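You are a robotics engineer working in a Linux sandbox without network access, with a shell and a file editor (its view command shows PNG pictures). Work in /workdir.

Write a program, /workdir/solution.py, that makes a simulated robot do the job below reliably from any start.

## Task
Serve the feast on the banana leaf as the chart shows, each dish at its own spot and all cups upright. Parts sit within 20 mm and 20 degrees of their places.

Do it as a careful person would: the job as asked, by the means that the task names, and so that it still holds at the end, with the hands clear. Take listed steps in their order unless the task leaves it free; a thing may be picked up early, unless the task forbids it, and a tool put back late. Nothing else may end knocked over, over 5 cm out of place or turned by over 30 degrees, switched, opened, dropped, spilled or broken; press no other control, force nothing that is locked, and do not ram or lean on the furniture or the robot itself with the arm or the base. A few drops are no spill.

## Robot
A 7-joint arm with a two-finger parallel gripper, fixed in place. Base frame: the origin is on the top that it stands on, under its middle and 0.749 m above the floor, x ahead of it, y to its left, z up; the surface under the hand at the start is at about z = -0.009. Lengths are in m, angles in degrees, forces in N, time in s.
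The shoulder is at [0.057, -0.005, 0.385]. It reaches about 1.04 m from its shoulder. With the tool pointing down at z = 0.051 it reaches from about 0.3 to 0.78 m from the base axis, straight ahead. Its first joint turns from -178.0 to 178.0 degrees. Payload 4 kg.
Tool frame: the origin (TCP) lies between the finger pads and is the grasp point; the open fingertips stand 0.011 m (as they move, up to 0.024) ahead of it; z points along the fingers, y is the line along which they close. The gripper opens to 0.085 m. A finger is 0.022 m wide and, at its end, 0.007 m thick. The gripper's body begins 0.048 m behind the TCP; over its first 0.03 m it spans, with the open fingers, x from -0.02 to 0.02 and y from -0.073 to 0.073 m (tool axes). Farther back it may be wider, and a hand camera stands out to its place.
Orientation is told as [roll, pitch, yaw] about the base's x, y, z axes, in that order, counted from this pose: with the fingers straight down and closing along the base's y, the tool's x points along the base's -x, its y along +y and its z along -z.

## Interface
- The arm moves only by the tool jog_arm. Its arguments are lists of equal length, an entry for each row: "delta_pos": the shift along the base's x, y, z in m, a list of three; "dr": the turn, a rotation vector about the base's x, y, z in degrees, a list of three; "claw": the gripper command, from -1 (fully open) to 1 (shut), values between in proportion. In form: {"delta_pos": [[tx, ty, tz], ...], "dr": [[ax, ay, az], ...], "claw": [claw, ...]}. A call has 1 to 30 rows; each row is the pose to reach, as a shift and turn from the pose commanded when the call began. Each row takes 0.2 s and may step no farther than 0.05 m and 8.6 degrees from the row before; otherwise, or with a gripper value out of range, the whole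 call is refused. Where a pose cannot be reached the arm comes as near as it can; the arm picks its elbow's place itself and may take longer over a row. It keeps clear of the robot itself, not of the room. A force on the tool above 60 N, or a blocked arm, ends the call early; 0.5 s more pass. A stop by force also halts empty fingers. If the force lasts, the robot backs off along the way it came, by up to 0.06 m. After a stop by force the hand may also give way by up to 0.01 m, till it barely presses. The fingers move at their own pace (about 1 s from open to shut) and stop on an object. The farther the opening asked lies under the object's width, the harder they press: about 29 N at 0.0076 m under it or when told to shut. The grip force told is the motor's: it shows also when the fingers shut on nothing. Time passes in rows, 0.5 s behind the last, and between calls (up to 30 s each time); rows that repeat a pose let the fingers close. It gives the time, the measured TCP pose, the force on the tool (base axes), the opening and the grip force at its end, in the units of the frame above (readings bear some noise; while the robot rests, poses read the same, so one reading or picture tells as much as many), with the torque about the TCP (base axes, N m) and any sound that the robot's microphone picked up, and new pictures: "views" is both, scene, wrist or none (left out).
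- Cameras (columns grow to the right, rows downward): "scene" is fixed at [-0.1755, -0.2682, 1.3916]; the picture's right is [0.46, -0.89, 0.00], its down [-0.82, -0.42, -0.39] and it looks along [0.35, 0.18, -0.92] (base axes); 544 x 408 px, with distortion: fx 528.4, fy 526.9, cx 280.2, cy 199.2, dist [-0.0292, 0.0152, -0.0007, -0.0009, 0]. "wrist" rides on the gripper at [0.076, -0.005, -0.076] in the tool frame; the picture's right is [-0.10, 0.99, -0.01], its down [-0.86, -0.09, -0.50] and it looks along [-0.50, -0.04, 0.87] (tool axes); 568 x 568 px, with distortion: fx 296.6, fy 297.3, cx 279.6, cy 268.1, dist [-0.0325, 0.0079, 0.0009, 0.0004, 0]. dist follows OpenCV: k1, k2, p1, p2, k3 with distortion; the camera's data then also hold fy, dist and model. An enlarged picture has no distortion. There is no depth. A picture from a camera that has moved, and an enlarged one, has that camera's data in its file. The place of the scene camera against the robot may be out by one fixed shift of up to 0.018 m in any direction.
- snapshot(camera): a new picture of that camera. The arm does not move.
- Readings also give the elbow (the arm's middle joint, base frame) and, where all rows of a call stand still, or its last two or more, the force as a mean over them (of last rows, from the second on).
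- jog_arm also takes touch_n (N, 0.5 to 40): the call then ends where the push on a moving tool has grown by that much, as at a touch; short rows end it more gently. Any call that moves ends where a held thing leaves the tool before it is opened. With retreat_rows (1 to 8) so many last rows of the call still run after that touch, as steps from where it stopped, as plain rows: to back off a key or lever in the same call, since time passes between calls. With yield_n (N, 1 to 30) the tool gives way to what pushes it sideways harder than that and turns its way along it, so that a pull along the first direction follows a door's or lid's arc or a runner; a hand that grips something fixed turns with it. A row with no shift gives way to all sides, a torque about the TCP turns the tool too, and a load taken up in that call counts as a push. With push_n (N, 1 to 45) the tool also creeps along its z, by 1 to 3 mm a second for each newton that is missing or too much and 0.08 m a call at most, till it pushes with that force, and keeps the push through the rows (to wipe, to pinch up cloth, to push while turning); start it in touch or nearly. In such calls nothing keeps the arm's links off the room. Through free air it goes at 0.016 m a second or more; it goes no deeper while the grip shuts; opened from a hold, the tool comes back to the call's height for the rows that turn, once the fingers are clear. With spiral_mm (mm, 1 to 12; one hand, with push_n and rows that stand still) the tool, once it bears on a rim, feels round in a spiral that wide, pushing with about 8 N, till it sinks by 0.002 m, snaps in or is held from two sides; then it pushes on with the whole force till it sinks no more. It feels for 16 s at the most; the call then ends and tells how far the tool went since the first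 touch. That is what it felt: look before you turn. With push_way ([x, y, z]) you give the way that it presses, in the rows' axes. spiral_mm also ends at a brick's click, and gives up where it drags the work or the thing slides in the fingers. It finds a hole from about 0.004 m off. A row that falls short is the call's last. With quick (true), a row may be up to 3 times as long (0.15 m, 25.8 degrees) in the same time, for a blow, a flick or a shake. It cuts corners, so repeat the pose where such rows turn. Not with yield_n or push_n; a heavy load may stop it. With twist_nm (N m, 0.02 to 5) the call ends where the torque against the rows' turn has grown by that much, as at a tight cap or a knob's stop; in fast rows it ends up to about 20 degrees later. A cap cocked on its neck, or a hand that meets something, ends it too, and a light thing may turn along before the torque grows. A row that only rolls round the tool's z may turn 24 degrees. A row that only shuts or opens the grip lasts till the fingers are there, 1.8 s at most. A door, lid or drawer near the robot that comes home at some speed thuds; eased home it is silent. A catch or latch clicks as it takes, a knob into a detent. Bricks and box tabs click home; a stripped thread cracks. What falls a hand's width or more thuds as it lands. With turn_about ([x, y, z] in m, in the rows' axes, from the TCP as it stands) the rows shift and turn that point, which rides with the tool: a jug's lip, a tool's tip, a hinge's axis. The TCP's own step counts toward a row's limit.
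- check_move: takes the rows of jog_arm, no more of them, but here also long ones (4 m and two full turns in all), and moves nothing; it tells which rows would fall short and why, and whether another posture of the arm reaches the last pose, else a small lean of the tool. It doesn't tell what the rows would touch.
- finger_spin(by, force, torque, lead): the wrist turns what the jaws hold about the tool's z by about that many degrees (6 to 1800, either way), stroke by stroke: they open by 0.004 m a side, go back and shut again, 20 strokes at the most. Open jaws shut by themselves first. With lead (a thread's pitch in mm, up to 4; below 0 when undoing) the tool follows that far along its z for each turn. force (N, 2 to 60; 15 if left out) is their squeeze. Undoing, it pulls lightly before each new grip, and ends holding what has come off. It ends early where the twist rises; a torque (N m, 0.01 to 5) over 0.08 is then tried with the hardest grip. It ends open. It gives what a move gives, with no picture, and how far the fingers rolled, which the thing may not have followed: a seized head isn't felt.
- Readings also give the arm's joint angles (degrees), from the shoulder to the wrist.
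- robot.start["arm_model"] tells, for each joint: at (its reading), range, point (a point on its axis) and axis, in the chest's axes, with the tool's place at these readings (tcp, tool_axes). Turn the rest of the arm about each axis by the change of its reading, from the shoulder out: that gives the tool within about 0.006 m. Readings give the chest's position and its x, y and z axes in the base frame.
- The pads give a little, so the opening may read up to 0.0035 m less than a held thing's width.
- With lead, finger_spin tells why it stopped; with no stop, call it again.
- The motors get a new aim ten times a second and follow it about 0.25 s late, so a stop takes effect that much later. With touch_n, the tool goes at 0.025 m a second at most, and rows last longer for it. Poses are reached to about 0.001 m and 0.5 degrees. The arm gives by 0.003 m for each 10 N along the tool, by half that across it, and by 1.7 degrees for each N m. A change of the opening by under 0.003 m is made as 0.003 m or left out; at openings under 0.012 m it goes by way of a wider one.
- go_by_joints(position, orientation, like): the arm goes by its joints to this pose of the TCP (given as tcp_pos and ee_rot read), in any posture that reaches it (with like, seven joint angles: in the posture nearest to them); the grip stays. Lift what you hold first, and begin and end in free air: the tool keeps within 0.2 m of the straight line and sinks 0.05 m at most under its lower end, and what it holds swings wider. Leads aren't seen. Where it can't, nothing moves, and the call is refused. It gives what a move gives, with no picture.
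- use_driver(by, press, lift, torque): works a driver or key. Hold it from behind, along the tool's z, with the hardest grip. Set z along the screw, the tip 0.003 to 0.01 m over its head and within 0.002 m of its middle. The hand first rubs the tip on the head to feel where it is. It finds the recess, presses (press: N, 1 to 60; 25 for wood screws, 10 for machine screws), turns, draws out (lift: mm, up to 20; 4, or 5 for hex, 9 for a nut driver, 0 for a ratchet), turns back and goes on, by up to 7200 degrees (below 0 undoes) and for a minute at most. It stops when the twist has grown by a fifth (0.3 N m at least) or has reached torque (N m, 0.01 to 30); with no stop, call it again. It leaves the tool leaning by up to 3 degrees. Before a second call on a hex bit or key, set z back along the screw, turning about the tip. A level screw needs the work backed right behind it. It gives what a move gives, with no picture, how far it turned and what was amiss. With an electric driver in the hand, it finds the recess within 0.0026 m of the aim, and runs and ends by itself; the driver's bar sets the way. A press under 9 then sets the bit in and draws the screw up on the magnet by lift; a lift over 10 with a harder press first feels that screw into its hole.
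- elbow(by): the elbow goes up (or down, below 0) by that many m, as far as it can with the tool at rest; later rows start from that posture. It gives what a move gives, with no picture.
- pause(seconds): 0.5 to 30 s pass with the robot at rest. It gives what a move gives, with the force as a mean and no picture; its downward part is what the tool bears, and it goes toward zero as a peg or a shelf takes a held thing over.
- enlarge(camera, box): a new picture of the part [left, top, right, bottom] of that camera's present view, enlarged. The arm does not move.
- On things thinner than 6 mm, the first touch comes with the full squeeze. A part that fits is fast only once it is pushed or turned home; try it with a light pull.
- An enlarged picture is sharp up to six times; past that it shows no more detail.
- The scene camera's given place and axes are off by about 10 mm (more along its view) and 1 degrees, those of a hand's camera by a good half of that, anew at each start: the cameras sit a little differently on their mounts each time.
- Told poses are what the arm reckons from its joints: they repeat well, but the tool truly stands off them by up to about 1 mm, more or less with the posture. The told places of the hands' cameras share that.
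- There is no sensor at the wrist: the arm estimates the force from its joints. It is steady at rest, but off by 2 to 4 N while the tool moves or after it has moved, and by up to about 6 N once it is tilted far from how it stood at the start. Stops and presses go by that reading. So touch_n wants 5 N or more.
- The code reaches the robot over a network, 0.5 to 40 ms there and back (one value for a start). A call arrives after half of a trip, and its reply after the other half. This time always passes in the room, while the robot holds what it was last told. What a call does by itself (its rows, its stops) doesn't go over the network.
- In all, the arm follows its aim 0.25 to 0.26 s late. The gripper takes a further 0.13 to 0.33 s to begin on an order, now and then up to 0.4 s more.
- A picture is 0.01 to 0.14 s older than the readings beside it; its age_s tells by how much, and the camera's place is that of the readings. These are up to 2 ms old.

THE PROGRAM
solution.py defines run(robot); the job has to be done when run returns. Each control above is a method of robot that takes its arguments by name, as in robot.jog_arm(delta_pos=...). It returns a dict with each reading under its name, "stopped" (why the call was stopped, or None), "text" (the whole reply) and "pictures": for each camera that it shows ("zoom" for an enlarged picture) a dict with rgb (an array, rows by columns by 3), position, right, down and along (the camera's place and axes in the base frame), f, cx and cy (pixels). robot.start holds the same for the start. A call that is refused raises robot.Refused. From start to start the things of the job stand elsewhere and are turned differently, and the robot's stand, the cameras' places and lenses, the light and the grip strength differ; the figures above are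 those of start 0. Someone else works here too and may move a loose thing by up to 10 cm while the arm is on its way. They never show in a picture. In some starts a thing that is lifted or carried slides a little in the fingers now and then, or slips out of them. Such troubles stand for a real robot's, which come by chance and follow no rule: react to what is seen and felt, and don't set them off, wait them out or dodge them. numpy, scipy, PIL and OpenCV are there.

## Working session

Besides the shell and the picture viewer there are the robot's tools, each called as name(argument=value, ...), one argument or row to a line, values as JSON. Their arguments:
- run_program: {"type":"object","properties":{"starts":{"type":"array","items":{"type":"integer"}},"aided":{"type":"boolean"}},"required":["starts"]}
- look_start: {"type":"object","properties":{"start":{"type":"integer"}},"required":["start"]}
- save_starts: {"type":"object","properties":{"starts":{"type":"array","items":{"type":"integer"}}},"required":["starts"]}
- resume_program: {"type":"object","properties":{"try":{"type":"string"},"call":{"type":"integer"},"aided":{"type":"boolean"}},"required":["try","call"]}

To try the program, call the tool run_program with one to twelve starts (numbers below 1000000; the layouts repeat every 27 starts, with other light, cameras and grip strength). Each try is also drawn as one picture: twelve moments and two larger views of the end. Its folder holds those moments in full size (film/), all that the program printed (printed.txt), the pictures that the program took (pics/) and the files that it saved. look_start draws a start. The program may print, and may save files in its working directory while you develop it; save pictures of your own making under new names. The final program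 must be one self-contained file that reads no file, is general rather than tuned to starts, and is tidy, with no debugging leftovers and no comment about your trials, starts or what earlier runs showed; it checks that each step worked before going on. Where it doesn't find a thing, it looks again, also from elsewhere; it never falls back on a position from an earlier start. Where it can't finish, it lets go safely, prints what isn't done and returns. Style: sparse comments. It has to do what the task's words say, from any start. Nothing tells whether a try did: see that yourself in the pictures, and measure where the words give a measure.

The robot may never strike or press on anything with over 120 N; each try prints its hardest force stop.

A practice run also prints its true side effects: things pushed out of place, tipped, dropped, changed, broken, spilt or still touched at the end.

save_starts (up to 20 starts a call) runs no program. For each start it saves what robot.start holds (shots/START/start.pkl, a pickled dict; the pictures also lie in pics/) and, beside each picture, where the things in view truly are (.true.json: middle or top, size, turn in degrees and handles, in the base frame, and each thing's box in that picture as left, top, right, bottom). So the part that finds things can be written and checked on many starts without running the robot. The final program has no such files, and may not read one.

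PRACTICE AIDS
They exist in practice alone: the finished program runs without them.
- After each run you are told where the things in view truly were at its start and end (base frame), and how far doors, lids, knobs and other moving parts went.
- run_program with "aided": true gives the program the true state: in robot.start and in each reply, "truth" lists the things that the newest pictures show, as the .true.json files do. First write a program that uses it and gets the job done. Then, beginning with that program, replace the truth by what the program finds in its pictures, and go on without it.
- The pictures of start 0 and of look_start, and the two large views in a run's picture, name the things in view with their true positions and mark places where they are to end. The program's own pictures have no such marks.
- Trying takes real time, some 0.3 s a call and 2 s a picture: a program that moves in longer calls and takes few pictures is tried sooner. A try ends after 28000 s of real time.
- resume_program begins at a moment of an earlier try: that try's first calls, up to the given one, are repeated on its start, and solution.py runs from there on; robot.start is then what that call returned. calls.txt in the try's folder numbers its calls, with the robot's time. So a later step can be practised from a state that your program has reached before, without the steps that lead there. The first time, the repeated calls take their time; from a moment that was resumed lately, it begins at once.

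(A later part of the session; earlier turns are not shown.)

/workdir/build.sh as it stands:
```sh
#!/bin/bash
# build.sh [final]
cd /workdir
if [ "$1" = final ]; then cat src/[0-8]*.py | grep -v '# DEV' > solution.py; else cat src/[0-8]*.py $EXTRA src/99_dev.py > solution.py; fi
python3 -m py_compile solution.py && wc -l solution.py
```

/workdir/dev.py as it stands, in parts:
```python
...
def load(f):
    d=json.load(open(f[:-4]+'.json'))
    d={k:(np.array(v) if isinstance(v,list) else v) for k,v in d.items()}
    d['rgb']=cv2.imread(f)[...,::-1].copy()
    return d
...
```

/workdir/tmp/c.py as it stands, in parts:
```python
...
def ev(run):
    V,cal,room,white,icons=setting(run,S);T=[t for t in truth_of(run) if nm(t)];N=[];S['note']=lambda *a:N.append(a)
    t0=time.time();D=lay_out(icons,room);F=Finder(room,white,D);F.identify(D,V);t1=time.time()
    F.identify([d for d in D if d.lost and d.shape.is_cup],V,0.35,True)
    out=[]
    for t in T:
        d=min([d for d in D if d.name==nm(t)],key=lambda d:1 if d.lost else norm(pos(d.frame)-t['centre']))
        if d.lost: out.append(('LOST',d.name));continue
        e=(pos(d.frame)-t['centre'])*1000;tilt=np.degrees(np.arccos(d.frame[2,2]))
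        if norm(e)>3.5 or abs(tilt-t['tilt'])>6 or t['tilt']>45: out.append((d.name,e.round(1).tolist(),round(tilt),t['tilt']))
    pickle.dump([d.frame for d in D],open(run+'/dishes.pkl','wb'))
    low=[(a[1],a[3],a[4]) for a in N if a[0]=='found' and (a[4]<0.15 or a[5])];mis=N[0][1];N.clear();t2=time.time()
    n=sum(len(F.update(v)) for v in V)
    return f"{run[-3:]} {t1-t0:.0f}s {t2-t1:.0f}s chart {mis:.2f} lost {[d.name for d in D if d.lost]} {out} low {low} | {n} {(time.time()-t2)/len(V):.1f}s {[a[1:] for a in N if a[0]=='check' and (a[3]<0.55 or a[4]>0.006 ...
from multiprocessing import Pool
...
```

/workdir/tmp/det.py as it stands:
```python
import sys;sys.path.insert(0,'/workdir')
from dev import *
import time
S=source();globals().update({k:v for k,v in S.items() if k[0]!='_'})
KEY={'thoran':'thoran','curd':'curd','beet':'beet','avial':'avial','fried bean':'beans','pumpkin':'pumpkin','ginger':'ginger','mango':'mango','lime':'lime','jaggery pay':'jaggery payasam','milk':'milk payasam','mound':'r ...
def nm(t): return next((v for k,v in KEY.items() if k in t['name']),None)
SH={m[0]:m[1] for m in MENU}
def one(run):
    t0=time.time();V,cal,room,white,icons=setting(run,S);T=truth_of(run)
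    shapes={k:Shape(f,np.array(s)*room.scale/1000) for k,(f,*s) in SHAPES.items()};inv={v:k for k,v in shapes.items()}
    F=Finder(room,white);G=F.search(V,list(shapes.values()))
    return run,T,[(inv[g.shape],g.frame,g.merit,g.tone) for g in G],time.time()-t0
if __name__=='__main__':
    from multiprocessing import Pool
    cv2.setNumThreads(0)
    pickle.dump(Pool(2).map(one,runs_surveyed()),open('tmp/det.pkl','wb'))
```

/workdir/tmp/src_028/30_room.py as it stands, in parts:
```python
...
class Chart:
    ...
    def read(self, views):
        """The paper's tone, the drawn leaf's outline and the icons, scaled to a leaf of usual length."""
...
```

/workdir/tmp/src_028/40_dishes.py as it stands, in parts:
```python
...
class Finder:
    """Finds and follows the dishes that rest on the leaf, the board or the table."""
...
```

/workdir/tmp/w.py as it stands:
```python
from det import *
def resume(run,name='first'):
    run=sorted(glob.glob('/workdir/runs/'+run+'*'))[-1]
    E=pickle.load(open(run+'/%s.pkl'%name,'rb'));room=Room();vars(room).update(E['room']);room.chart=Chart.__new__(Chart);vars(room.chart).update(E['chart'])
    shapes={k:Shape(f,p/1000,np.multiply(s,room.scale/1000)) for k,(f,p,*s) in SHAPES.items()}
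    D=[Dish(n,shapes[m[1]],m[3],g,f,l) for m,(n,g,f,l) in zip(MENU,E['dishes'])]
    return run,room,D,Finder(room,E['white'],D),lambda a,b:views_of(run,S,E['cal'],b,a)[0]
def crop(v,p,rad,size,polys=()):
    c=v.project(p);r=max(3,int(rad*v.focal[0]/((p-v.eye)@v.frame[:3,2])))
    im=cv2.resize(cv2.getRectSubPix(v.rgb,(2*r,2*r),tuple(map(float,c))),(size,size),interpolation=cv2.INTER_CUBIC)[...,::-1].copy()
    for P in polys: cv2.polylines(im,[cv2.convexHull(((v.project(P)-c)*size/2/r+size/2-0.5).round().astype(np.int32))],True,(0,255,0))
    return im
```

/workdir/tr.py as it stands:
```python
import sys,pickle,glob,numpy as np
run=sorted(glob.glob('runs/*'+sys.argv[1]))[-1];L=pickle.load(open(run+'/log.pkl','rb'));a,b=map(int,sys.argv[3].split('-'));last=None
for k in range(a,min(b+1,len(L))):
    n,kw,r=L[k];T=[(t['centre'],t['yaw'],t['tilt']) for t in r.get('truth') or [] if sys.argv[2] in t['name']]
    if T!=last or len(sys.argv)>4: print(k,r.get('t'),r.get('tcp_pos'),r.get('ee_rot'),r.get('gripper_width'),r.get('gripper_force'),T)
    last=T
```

run_program(
  starts=[219,220,222,228,232,235],
  aided=true,
)

```text
start 219: the program ran to its end; ended at 1937 s after 686 calls; force stops 0; side effects: none; picture: runs/029_start219/film.png
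truly, at the start (base frame, m): thoran cup middle [0.306, 0.252, 0.023], turned 100.0 degrees; curd relish cup middle [0.182, -0.232, 0.023], turned 128.0 degrees; beetroot relish cup middle [0.385, 0.182, 0.023], turned -103.0 degrees; avial cup middle [0.456, -0.488, 0.023], turned 154.0 degrees; fried bean cup middle [0.542, -0.312, 0.023], turned 17.0 degrees; pumpkin curry cup middle [0.384, 0.259, 0.023], turned 102.0 degrees; ginger pickle cup middle [0.202, 0.234, 0.02], turned -171.0 degrees; mango pickle cup middle [0.33, -0.246, 0.022], turned 52.0 degrees; lime pickle cup middle [0.29, 0.343, 0.02], turned 85.0 degrees; jaggery payasam tumbler middle [0.438, 0.046, 0.038], turned -137.0 degrees; milk payasam tumbler middle [0.332, -0.502, 0.036], turned -153.0 degrees; red rice mound middle [0.446, 0.331, 0.027], turned -47.0 degrees; red rice mound middle [0.3, 0.183, 0.027], turned -173.0 degrees; small pappadam middle [0.315, -0.4, 0.017], turned 35.0 degrees; rice fritter middle [0.418, -0.389, 0.022], turned 123.0 degrees; jaggery banana chunk middle [0.443, 0.244, 0.017], turned -153.0 degrees
truly, at the end (base frame, m): thoran cup middle [0.296, -0.109, 0.025], turned 48.0 degrees; curd relish cup middle [0.448, -0.047, 0.025], turned -96.0 degrees; beetroot relish cup middle [0.453, -0.116, 0.025], turned 168.0 degrees; avial cup middle [0.46, -0.253, 0.025], turned 164.0 degrees; fried bean cup middle [0.387, -0.187, 0.025], turned -50.0 degrees; pumpkin curry cup middle [0.455, -0.186, 0.025], turned 3.0 degrees; ginger pickle cup middle [0.422, 0.074, 0.022], turned 141.0 degrees; mango pickle cup middle [0.442, 0.009, 0.022], turned 82.0 degrees; lime pickle cup middle [0.389, 0.016, 0.022], turned 34.0 degrees; jaggery payasam tumbler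 middle [0.278, -0.262, 0.038], turned 167.0 degrees; milk payasam tumbler middle [0.272, -0.193, 0.038], turned -129.0 degrees; red rice mound middle [0.385, -0.245, 0.029], turned -10.0 degrees; red rice mound middle [0.292, -0.044, 0.029], turned 122.0 degrees; small pappadam middle [0.393, -0.038, 0.019], turned 61.0 degrees; rice fritter middle [0.379, -0.086, 0.024], turned 161.0 degrees; jaggery banana chunk middle [0.377, 0.112, 0.019], turned -87.0 degrees
Not served: pumpkin, pappadam.

start 220: the program ran to its end; ended at 751 s after 273 calls; force stops 0; side effects: none; picture: runs/029_start220/film.png
truly, at the start (base frame, m): thoran cup middle [0.189, 0.482, 0.022], turned 174.0 degrees; curd relish cup middle [0.357, -0.064, 0.022], turned -45.0 degrees; beetroot relish cup middle [0.048, 0.484, 0.022], turned 137.0 degrees; avial cup middle [0.28, -0.017, 0.022], turned -164.0 degrees; fried bean cup middle [0.517, -0.081, 0.022], turned -20.0 degrees; pumpkin curry cup middle [0.103, 0.406, 0.022], turned -171.0 degrees; ginger pickle cup middle [0.46, -0.007, 0.02], turned -162.0 degrees; mango pickle cup middle [0.593, 0.021, 0.02], turned -123.0 degrees; lime pickle cup middle [0.031, 0.389, 0.02], turned -23.0 degrees; jaggery payasam tumbler middle [0.14, 0.299, 0.036], turned -146.0 degrees; milk payasam tumbler middle [0.513, -0.214, 0.035], turned 57.0 degrees; red rice mound middle [0.241, 0.149, 0.028], turned 141.0 degrees; red rice mound middle [0.057, 0.326, 0.026], turned -143.0 degrees; small pappadam middle [0.618, 0.145, 0.017], turned -114.0 degrees; rice fritter middle [-0.054, 0.336, 0.021], turned 55.0 degrees; jaggery banana chunk middle [0.194, 0.328, 0.019], turned -144.0 degrees
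truly, at the end (base frame, m): thoran cup middle [0.422, 0.193, 0.024], turned 127.0 degrees; curd relish cup middle [0.326, 0.269, 0.024], turned 13.0 degrees; beetroot relish cup middle [0.374, 0.231, 0.024], turned 86.0 degrees; avial cup middle [0.471, 0.155, 0.024], turned 130.0 degrees; fried bean cup middle [0.384, 0.143, 0.024], turned 10.0 degrees; pumpkin curry cup middle [0.432, 0.104, 0.024], turned 121.0 degrees; ginger pickle cup middle [0.227, 0.322, 0.021], turned -92.0 degrees; mango pickle cup middle [0.279, 0.305, 0.021], turned -74.0 degrees; lime pickle cup middle [0.246, 0.263, 0.021], turned -93.0 degrees; jaggery payasam tumbler middle [0.369, 0.024, 0.036], turned 148.0 degrees; milk payasam tumbler middle [0.319, 0.064, 0.036], turned 97.0 degrees; red rice mound middle [0.279, 0.123, 0.028], turned 133.0 degrees; red rice mound middle [0.228, 0.163, 0.028], turned -167.0 degrees; small pappadam middle [0.166, 0.191, 0.019], turned -85.0 degrees; rice fritter middle [0.308, 0.197, 0.023], turned 7.0 degrees; jaggery banana chunk middle [0.174, 0.314, 0.019], turned -128.0 degrees
The feast is served.

start 222: the program ran to its end; ended at 2004 s after 800 calls; force stops 0; side effects: sadya rice0 broken; picture: runs/029_start222/film.png
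truly, at the start (base frame, m): thoran cup middle [0.425, 0.088, 0.02], turned 123.0 degrees; curd relish cup middle [0.614, 0.121, 0.019], turned -109.0 degrees; beetroot relish cup middle [0.254, -0.461, 0.019], turned -124.0 degrees; avial cup middle [0.57, 0.016, 0.019], turned -138.0 degrees; fried bean cup middle [0.072, -0.338, 0.019], turned 62.0 degrees; pumpkin curry cup middle [0.048, -0.175, 0.019], turned 118.0 degrees; ginger pickle cup middle [0.509, 0.114, 0.016], turned -69.0 degrees; mango pickle cup middle [0.155, -0.222, 0.018], turned -119.0 degrees; lime pickle cup middle [0.472, 0.263, 0.016], turned 123.0 degrees; jaggery payasam tumbler middle [0.619, 0.184, 0.031], turned -146.0 degrees; milk payasam tumbler middle [0.276, -0.306, 0.033], turned 57.0 degrees; red rice mound middle [0.344, -0.041, 0.024], turned -45.0 degrees; red rice mound middle [0.425, -0.076, 0.024], turned -22.0 degrees; small pappadam middle [0.076, -0.466, 0.013], turned -129.0 degrees; rice fritter middle [0.173, -0.395, 0.018], turned 110.0 degrees; jaggery banana chunk middle [0.681, 0.121, 0.013], turned 81.0 degrees
truly, at the end (base frame, m): thoran cup middle [0.332, -0.25, 0.021], turned 66.0 degrees; curd relish cup middle [0.46, -0.167, 0.028], turned -157.0 degrees; beetroot relish cup middle [0.366, -0.214, 0.021], turned -83.0 degrees; avial cup middle [0.293, -0.3, 0.021], turned 121.0 degrees; fried bean cup middle [0.282, -0.205, 0.021], turned 101.0 degrees; pumpkin curry cup middle [0.241, -0.258, 0.021], turned 113.0 degrees; ginger pickle cup middle [0.475, -0.046, 0.018], turned -97.0 degrees; mango pickle cup middle [0.455, -0.103, 0.018], turned -58.0 degrees; lime pickle cup middle [0.411, -0.064, 0.018], turned 85.0 degrees; jaggery payasam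 tumbler middle [0.158, -0.188, 0.033], turned 134.0 degrees; milk payasam tumbler middle [0.199, -0.138, 0.033], turned 34.0 degrees; red rice mound middle [0.307, -0.041, 0.024], turned -48.0 degrees; red rice mound middle [0.266, -0.098, 0.024], turned -31.0 degrees; small pappadam middle [0.34, 0.021, 0.015], turned 154.0 degrees; rice fritter middle [0.342, -0.127, 0.02], turned -176.0 degrees; jaggery banana chunk middle [0.469, 0.011, 0.015], turned 50.0 degrees
DEV call limit

start 228: the program ran to its end; ended at 858 s after 346 calls; force stops 0; side effects: none; picture: runs/029_start228/film.png
truly, at the start (base frame, m): thoran cup middle [0.186, 0.49, 0.025], turned -107.0 degrees; curd relish cup middle [0.668, 0.003, 0.025], turned -130.0 degrees; beetroot relish cup middle [0.551, -0.177, 0.025], turned 74.0 degrees; avial cup middle [0.128, 0.357, 0.025], turned 144.0 degrees; fried bean cup middle [0.421, -0.178, 0.025], turned -124.0 degrees; pumpkin curry cup middle [0.126, 0.271, 0.025], turned 43.0 degrees; ginger pickle cup middle [0.058, 0.294, 0.022], turned 64.0 degrees; mango pickle cup middle [0.453, -0.018, 0.024], turned -63.0 degrees; lime pickle cup middle [0.025, 0.404, 0.022], turned 97.0 degrees; jaggery payasam tumbler middle [0.263, 0.411, 0.037], turned -116.0 degrees; milk payasam tumbler middle [0.517, 0.093, 0.039], turned 73.0 degrees; red rice mound middle [0.344, 0.129, 0.03], turned -90.0 degrees; red rice mound middle [0.33, 0.244, 0.03], turned -154.0 degrees; small pappadam middle [0.306, -0.064, 0.02], turned -27.0 degrees; rice fritter middle [0.651, -0.075, 0.024], turned 104.0 degrees; jaggery banana chunk middle [0.162, 0.239, 0.019], turned 64.0 degrees
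truly, at the end (base frame, m): thoran cup middle [0.482, 0.123, 0.027], turned -167.0 degrees; curd relish cup middle [0.393, 0.21, 0.027], turned -92.0 degrees; beetroot relish cup middle [0.437, 0.166, 0.027], turned 111.0 degrees; avial cup middle [0.527, 0.08, 0.027], turned 88.0 degrees; fried bean cup middle [0.438, 0.078, 0.027], turned -91.0 degrees; pumpkin curry cup middle [0.482, 0.034, 0.027], turned -79.0 degrees; ginger pickle cup middle [0.3, 0.275, 0.024], turned 81.0 degrees; mango pickle cup middle [0.352, 0.251, 0.024], turned -13.0 degrees; lime pickle cup middle [0.313, 0.211, 0.024], turned 40.0 degrees; jaggery payasam tumbler middle [0.41, -0.039, 0.039], turned 92.0 degrees; milk payasam tumbler middle [0.366, 0.003, 0.039], turned 67.0 degrees; red rice mound middle [0.332, 0.07, 0.03], turned -103.0 degrees; red rice mound middle [0.285, 0.117, 0.03], turned -168.0 degrees; small pappadam middle [0.225, 0.152, 0.021], turned 94.0 degrees; rice fritter middle [0.367, 0.139, 0.026], turned 136.0 degrees; jaggery banana chunk middle [0.245, 0.272, 0.021], turned 46.0 degrees
The feast is served.

start 232: the program ran to its end; ended at 825 s after 330 calls; force stops 0; side effects: none; picture: runs/029_start232/film.png
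truly, at the start (base frame, m): thoran cup middle [0.219, -0.314, 0.02], turned -77.0 degrees; curd relish cup middle [0.53, -0.327, 0.02], turned 118.0 degrees; beetroot relish cup middle [0.373, 0.262, 0.02], turned -172.0 degrees; avial cup middle [0.268, 0.183, 0.02], turned -88.0 degrees; fried bean cup middle [0.256, 0.277, 0.02], turned -97.0 degrees; pumpkin curry cup middle [0.351, 0.19, 0.02], turned 50.0 degrees; ginger pickle cup middle [0.326, -0.333, 0.018], turned 29.0 degrees; mango pickle cup middle [0.15, 0.227, 0.018], turned 75.0 degrees; lime pickle cup middle [0.105, 0.299, 0.018], turned -11.0 degrees; jaggery payasam tumbler middle [0.406, -0.513, 0.033], turned 69.0 degrees; milk payasam tumbler middle [0.189, 0.319, 0.033], turned -146.0 degrees; red rice mound middle [0.321, -0.475, 0.024], turned -33.0 degrees; red rice mound middle [0.45, 0.232, 0.024], turned 157.0 degrees; small pappadam middle [0.306, -0.249, 0.017], turned -46.0 degrees; rice fritter middle [0.436, -0.375, 0.019], turned -124.0 degrees; jaggery banana chunk middle [0.223, 0.158, 0.015], turned -165.0 degrees
truly, at the end (base frame, m): thoran cup middle [0.43, -0.169, 0.022], turned -35.0 degrees; curd relish cup middle [0.427, -0.042, 0.022], turned 144.0 degrees; beetroot relish cup middle [0.426, -0.106, 0.022], turned 135.0 degrees; avial cup middle [0.435, -0.232, 0.022], turned -161.0 degrees; fried bean cup middle [0.365, -0.175, 0.022], turned 156.0 degrees; pumpkin curry cup middle [0.369, -0.237, 0.022], turned -18.0 degrees; ginger pickle cup middle [0.393, 0.065, 0.019], turned 94.0 degrees; mango pickle cup middle [0.415, 0.015, 0.019], turned -36.0 degrees; lime pickle cup middle [0.36, 0.009, 0.019], turned -40.0 degrees; jaggery payasam tumbler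 middle [0.267, -0.247, 0.035], turned 74.0 degrees; milk payasam tumbler middle [0.378, -0.04, 0.035], turned 127.0 degrees; red rice mound middle [0.279, -0.108, 0.026], turned -35.0 degrees; red rice mound middle [0.274, -0.045, 0.026], turned 116.0 degrees; small pappadam middle [0.252, 0.021, 0.017], turned 13.0 degrees; rice fritter middle [0.353, -0.084, 0.021], turned -101.0 degrees; jaggery banana chunk middle [0.348, 0.1, 0.017], turned -177.0 degrees
Not served: milk payasam, chunk.

start 235: the program ran to its end; ended at 974 s after 381 calls; force stops 0; side effects: none; picture: runs/029_start235/film.png
truly, at the start (base frame, m): thoran cup middle [0.421, 0.084, 0.021], turned -179.0 degrees; curd relish cup middle [0.532, 0.06, 0.02], turned 66.0 degrees; beetroot relish cup middle [0.288, -0.342, 0.022], turned 157.0 degrees; avial cup middle [0.065, -0.245, 0.02], turned 49.0 degrees; fried bean cup middle [0.042, -0.313, 0.02], turned -30.0 degrees; pumpkin curry cup middle [0.607, 0.103, 0.02], turned -50.0 degrees; ginger pickle cup middle [0.141, -0.356, 0.017], turned 21.0 degrees; mango pickle cup middle [0.192, -0.215, 0.019], turned -83.0 degrees; lime pickle cup middle [0.443, 0.286, 0.017], turned -9.0 degrees; jaggery payasam tumbler middle [0.52, -0.016, 0.034], turned -36.0 degrees; milk payasam tumbler middle [-0.024, -0.277, 0.033], turned 76.0 degrees; red rice mound middle [0.423, 0.23, 0.024], turned 176.0 degrees; red rice mound middle [0.498, 0.175, 0.024], turned 63.0 degrees; small pappadam middle [0.185, -0.489, 0.015], turned -172.0 degrees; rice fritter middle [0.716, 0.164, 0.008], turned 172.0 degrees; jaggery banana chunk middle [0.624, 0.157, 0.014], turned -50.0 degrees
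truly, at the end (base frame, m): thoran cup middle [0.332, -0.261, 0.022], turned 121.0 degrees; curd relish cup middle [0.416, -0.159, 0.022], turned 31.0 degrees; beetroot relish cup middle [0.374, -0.211, 0.022], turned 172.0 degrees; avial cup middle [0.292, -0.312, 0.022], turned 8.0 degrees; fried bean cup middle [0.282, -0.219, 0.022], turned 18.0 degrees; pumpkin curry cup middle [0.24, -0.27, 0.022], turned -120.0 degrees; ginger pickle cup middle [0.474, -0.057, 0.019], turned 79.0 degrees; mango pickle cup middle [0.454, -0.111, 0.019], turned -33.0 degrees; lime pickle cup middle [0.409, -0.076, 0.019], turned -84.0 degrees; jaggery payasam tumbler middle [0.157, -0.201, 0.035], turned -64.0 degrees; milk payasam tumbler middle [0.198, -0.151, 0.035], turned 133.0 degrees; red rice mound middle [0.264, -0.109, 0.026], turned 109.0 degrees; red rice mound middle [0.306, -0.054, 0.026], turned 22.0 degrees; small pappadam middle [0.338, 0.011, 0.017], turned -95.0 degrees; rice fritter middle [0.339, -0.139, 0.021], turned 104.0 degrees; jaggery banana chunk middle [0.466, 0.0, 0.016], turned 51.0 degrees
The feast is served.
```

```bash
cd /workdir && ./build.sh; python3 ev.py 029; cat > dr.py <<'EOF'
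import sys,glob,pickle,re,numpy as np
KEY={'thoran':'thoran','curd':'curd','beet':'beet','avial':'avial','beans':'fried bean','pumpkin':'pumpkin','ginger':'ginger','mango':'mango','lime':'lime','jaggery payasam':'jaggery pay','milk payasam':'milk','rice':'mound','pappadam':'papp','fritter':'fritter','chunk':'chunk','banana':'small banana'}
for run in sorted(sum((glob.glob('/workdir/runs/%s*'%p) for p in sys.argv[1:]),[])):
    L=pickle.load(open(run+'/log.pkl','rb'));lev=pickle.load(open(run+'/first.pkl','rb'))['room']['level']
    for k,name in re.findall(r'\[(\d+) \d+s\] SLIPPED ([a-z ]+?) (?:None|stopped)',open(run+'/dev.txt').read()):
        k=int(k);p=np.array(L[k][2]['tcp_pos']);T=[t for _,_,r in L[k:k+8] for t in r.get('truth') or [] if KEY[name] in t['name']]
        t=min(T[::-1],key=lambda t:round(np.hypot(*(t['centre'][:2]-p[:2])),1)) if T else None
        print(run[-12:],k,name,t and (t['centre'],'h %.0f'%(1000*(t['centre'][2]-lev)),'tilt',t['tilt'],'off %.0f'%(1000*np.hypot(*(t['centre'][:2]-p[:2])))))
EOF
python3 dr.py 029
```

```text
1906 solution.py
029_start219 687 calls 1936.7 s {'held': 27, 'SLIPPED': 5, 'recover': 28, 'no route': 53, 'resurvey': 2, 'parked at': 7}
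    mm 176.7 thoran | tilt 180.0 pumpkin | yaw 0.1 chunk* | Not served: pumpkin, pappadam.
029_start220 274 calls 751.3 s {'no route': 2, 'held': 18}
    mm 2.4 milk payasam | tilt 0.0 chunk* | yaw 0.6 banana* | The feast is served.
029_start222 801 calls 2004.5 s {'PICK FAILED': 2, 'recover': 24, 'held': 27, 'SLIPPED': 6, 'resurvey': 3, 'no route': 11, 'parked at': 3}
   NO END
029_start228 347 calls 857.9 s {'held': 21, 'SLIPPED': 3, 'recover': 4, 'no route': 1}
    mm 1.7 banana* | tilt 0.0 thoran | yaw 0.8 chunk* | The feast is served.
029_start232 331 calls 824.9 s {'held': 20, 'SLIPPED': 4, 'recover': 4, 'no route': 14}
    mm 220.3 chunk* | tilt 0.0 thoran | yaw 41.6 chunk* | Not served: milk payasam, chunk.
029_start235 382 calls 974.0 s {'held': 22, 'SLIPPED': 4, 'recover': 5}
    mm 1.6 rice | tilt 0.0 chunk* | yaw 0.8 chunk* | The feast is served.
029_start219 141 ginger ([0.201, 0.236, 0.02], 'h 10', 'tilt', 0, 'off 3')
029_start219 189 chunk ([0.423, 0.196, 0.017], 'h 7', 'tilt', 0, 'off 3')
029_start219 236 pumpkin ([0.461, 0.058, 0.035], 'h 25', 'tilt', 67, 'off 16')
029_start219 330 rice ([0.319, -0.064, 0.035], 'h 25', 'tilt', 102, 'off 39')
029_start219 378 pappadam ([0.393, -0.038, 0.019], 'h 9', 'tilt', 0, 'off 30')
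029_start222 127 rice ([0.343, -0.043, 0.024], 'h 18', 'tilt', 0, 'off 31')
029_start222 174 mango ([0.316, -0.208, 0.018], 'h 12', 'tilt', 0, 'off 6')
029_start222 209 milk payasam ([0.207, -0.152, 0.033], 'h 27', 'tilt', 0, 'off 5')
029_start222 245 curd ([0.567, 0.01, 0.048], 'h 42', 'tilt', 0, 'off 3')
029_start222 326 ginger ([0.482, -0.031, 0.018], 'h 12', 'tilt', 0, 'off 1')
029_start222 441 pappadam ([0.318, -0.287, 0.031], 'h 25', 'tilt', 57, 'off 7')
029_start228 56 banana None
029_start228 184 ginger ([0.118, 0.333, 0.022], 'h 9', 'tilt', 0, 'off 3')
029_start228 287 pappadam ([0.237, 0.095, 0.021], 'h 8', 'tilt', 0, 'off 18')
029_start232 54 pappadam ([0.319, -0.169, 0.017], 'h 8', 'tilt', 0, 'off 4')
029_start232 216 chunk ([0.348, 0.1, 0.017], 'h 8', 'tilt', 0, 'off 272')
029_start232 261 rice ([0.319, -0.473, 0.024], 'h 15', 'tilt', 0, 'off 6')
029_start232 307 milk payasam ([0.378, -0.04, 0.035], 'h 26', 'tilt', 0, 'off 21')
029_start235 54 mango ([0.428, -0.137, 0.019], 'h 11', 'tilt', 0, 'off 5')
029_start235 171 beans ([0.061, -0.315, 0.02], 'h 12', 'tilt', 0, 'off 2')
029_start235 219 fritter ([0.367, -0.08, 0.021], 'h 13', 'tilt', 0, 'off 1')
029_start235 327 jaggery payasam ([0.581, 0.119, 0.028], 'h 20', 'tilt', 89, 'off 185')
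```

```bash
cd /workdir && f(){ grep -v -E 'peek|travel|feel False|\] route|no route' runs/$1/dev.txt | awk -F'[][ ]' -v a=$2 -v b=$3 '$2>=a && $2<=b' | sed -E 's/ [0-9]+s\]/]/; s/np.float64//g' | cut -c1-110; }; f 029_start219 236 345; echo; f 029_start232 214 235;  f 029_start232 305 335 | tail -12
```

```text
[236] SLIPPED pumpkin None [0.4459 0.0642 0.1161]
[239] recover pumpkin 0.27
[244] recover pumpkin 0.4
[250] found pumpkin [0.4619 0.058  0.0357] 0.52 0.1 True
[258] mouth [(0.56), (0.56), (0.56), (0.54), (0.54), (0.54)]
[258] --- serve pumpkin 1 [0.4652 0.0581 0.0353]
[258] --- serve fritter 0 [ 0.4171 -0.3889  0.0222]
[268] held fritter 0.0411 0.0392 0.0392 0.6
[273] --- serve pumpkin 1 [0.4652 0.0581 0.0353]
[273] --- serve chunk 0 [ 0.4757 -0.3905  0.017 ]
[279] held chunk 0.0205 0.0165 0.0204 15.7
[285] check pumpkin 0.73 0.66 0.0082 [-0.02  0.01  0.16]
[285] recover pumpkin 0.27
[289] recover pumpkin 0.4
[295] found pumpkin [0.4651 0.0583 0.0356] 0.53 0.11 True
[303] mouth [(0.6), (0.6), (0.6), (0.59), (0.59), (0.59)]
[303] --- serve pumpkin 1 [0.4681 0.0573 0.0356]
[303] --- serve rice 0 [0.3015 0.1818 0.0267]
[309] held rice 0.0578 0.0513 0.0536 8.3
[314] --- serve pumpkin 1 [0.4681 0.0573 0.0356]
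[314] --- serve rice 0 [0.4462 0.3297 0.0267]
[320] held rice 0.0578 0.0513 0.0533 7.2
[325] DROP rice 0.002 [ 0.3532 -0.0768  0.0787]
[330] SLIPPED rice None [ 0.3553 -0.0794  0.1148]
[333] check fritter 0.9 0.88 0.0052 [ 0.04 -0.07  0.18]
[333] recover rice 0.27
[337] recover rice 0.4
[343] resurvey ['rice']

[216] SLIPPED chunk None [ 0.4475 -0.1527  0.1165]
[219] recover chunk 0.27
[223] found chunk [ 0.4626 -0.1268  0.0176] 0.99 0.37 False
[223] --- serve chunk 1 [ 0.4626 -0.1268  0.0177]
[223] --- serve banana 0 [ 0.3889 -0.335   0.0198]
[229] held banana 0.0255 0.0202 0.0229 8.7
[232] feel True [ 0.     -0.0001  0.0007] [0.6, -0.3, 2.9] 8.3
[235] --- serve chunk 1 [ 0.4626 -0.1268  0.0177]
[235] --- serve rice 0 [0.4495 0.2315 0.0246]
[327] found rice [ 0.2745 -0.0448  0.0259] 0.95 0.44 False
[327] found pappadam [0.2527 0.0199 0.0178] 1.0 0.45 False
[327] found fritter [ 0.3528 -0.084   0.0216] 0.92 0.38 False
[327] found chunk [ 0.4627 -0.1268  0.0174] 0.97 0.45 False
[327] found chunk [0.348  0.0997 0.0174] 1.0 0.48 False
[327] found banana [0.2843 0.0774 0.022 ] 0.98 0.38 False
[329] face 0.0006 0.0006 [0.0021 0.0058 1.    ]
[329] --- serve chunk 1 [ 0.4627 -0.1268  0.0177]
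[329] --- serve milk payasam 1 [ 0.3778 -0.0403  0.0357]
[329] --- park? chunk False
[329] --- park? milk payasam False
[330] end cpu 95.706270279
```

```bash
cd /workdir && python3 tr.py 029_start219 pumpkin 236-690 | grep -v '\[\]$' | awk '{k=$1; $1="";s=$0; sub(/.*\[\(/,"",s); if (s!=l) print k,s; l=s}'; python3 tr.py 029_start222 curd 240-800 | grep -v '\[\]$' | awk '{k=$1; $1="";s=$0; sub(/.*\[\(/,"",s); if (s!=l) print k,s; l=s}'; cd tmp && cat > v2.py <<'EOF'
from w import *
rows=[]
for run,a,b,p in (('029_start219',240,258,[0.461,0.058,0.035]),('029_start219',334,343,[0.319,-0.064,0.035]),('029_start219',670,686,[0.455,-0.186,0.025]),('029_start222',249,258,[0.567,0.01,0.048]),('029_start222',445,455,[0.318,-0.287,0.031])):
    run,room,D,F,views=resume(run);V=views(a,b);V=(V+V)[:5] if len(V)<6 else [V[0]]+V[-4:]
    rows.append(np.hstack([crop(v,np.array(p),0.06,200) for v in V]))
cv2.imwrite('t.png',np.vstack(rows))
EOF
OMP_NUM_THREADS=1 python3 v2.py
```

```text
236 [0.461, 0.058, 0.035], 101.0, 67)]
415 [0.461, 0.057, 0.034], 96.0, 68)]
417 [0.464, 0.293, 0.079], 83.0, 69)]
418 [0.464, 0.293, 0.032], 83.0, 69)]
419 [0.466, 0.293, 0.032], 83.0, 70)]
420 [0.463, 0.29, 0.033], 84.0, 67)]
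428 [0.464, 0.293, 0.032], 84.0, 68)]
430 [0.425, 0.041, 0.086], 32.0, 108)]
431 [0.388, -0.254, 0.085], -38.0, 157)]
432 [0.388, -0.256, 0.034], -38.0, 158)]
433 [0.386, -0.261, 0.025], -38.0, 180)]
549 [0.387, -0.262, 0.025], -38.0, 180)]
551 [0.339, -0.376, 0.045], -57.0, 180)]
552 [0.339, -0.375, 0.023], -57.0, 180)]
553 [0.339, -0.375, 0.023], -56.0, 180)]
629 [0.338, -0.375, 0.023], -57.0, 180)]
631 [0.456, -0.185, 0.075], 3.0, 179)]
632 [0.455, -0.186, 0.025], 4.0, 180)]
633 [0.455, -0.186, 0.025], 3.0, 180)]
240 [0.567, 0.01, 0.048], -118.0, 0)]
492 [0.568, 0.009, 0.048], -116.0, 0)]
662 [0.572, 0.013, 0.048], -119.0, 0)]
664 [0.555, 0.096, 0.1], 114.0, 1)]
665 [0.555, 0.096, 0.048], 114.0, 0)]
674 [0.555, 0.096, 0.048], 113.0, 0)]
676 [0.552, -0.003, 0.019], 131.0, 0)]
691 [0.553, -0.003, 0.019], 131.0, 0)]
693 [0.416, -0.15, 0.069], 100.0, 0)]
694 [0.415, -0.149, 0.05], 100.0, 0)]
695 [0.415, -0.149, 0.05], 100.0, 1)]
697 [0.452, -0.148, 0.03], 133.0, 89)]
698 [0.46, -0.167, 0.028], -157.0, 68)]
```

View /workdir/tmp/t.png

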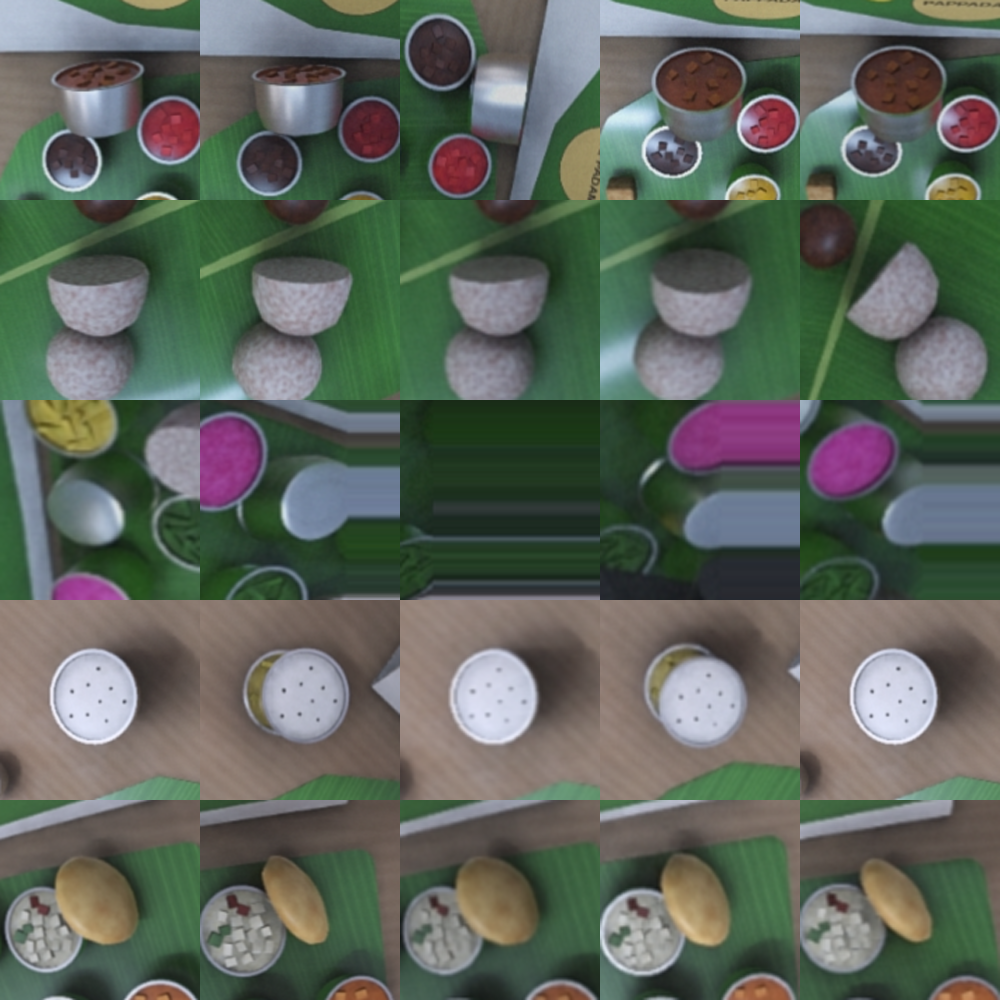

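```bash
cd /workdir
python3 - <<'EOF'
import re,glob,numpy as np
A=[]
for f in glob.glob('runs/02[678]*/dev.txt'):
    for k,n,m,g,l in re.findall(r'\[(\d+) \d+s\] found ([a-z ]+) \[.*\] (\S+) (\S+) (\w+)',open(f).read()):
        if l=='False': A.append((float(g),float(m),n,f[5:17],k))
A.sort();print(len(A));[print(a) for a in A[:22]]
EOF
```

```text
1048
(0.02, 0.87, 'milk payasam', '026_start217', '324')
(0.05, 0.67, 'thoran', '026_start225', '40')
(0.06, 0.68, 'rice', '028_start217', '44')
(0.08, 0.69, 'rice', '026_start236', '45')
(0.09, 0.71, 'rice', '026_start217', '44')
(0.11, 0.73, 'thoran', '027_start226', '38')
(0.11, 0.78, 'fritter', '028_start238', '44')
(0.13, 0.74, 'thoran', '027_start221', '45')
(0.13, 0.75, 'rice', '027_start231', '48')
(0.13, 0.76, 'curd', '026_start225', '40')
(0.14, 0.75, 'thoran', '028_start239', '40')
(0.14, 0.76, 'milk payasam', '026_start230', '281')
(0.14, 0.77, 'chunk', '027_start224', '40')
(0.14, 0.92, 'rice', '027_start220', '146')
(0.14, 0.95, 'banana', '026_start229', '40')
(0.16, 0.77, 'milk payasam', '026_start230', '95')
(0.16, 0.77, 'thoran', '027_start222', '39')
(0.16, 0.78, 'rice', '026_start230', '41')
(0.16, 0.78, 'thoran', '028_start237', '40')
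(0.17, 0.78, 'thoran', '027_start224', '40')
(0.17, 0.8, 'curd', '026_start230', '41')
(0.17, 0.81, 'chunk', '026_start236', '45')
```

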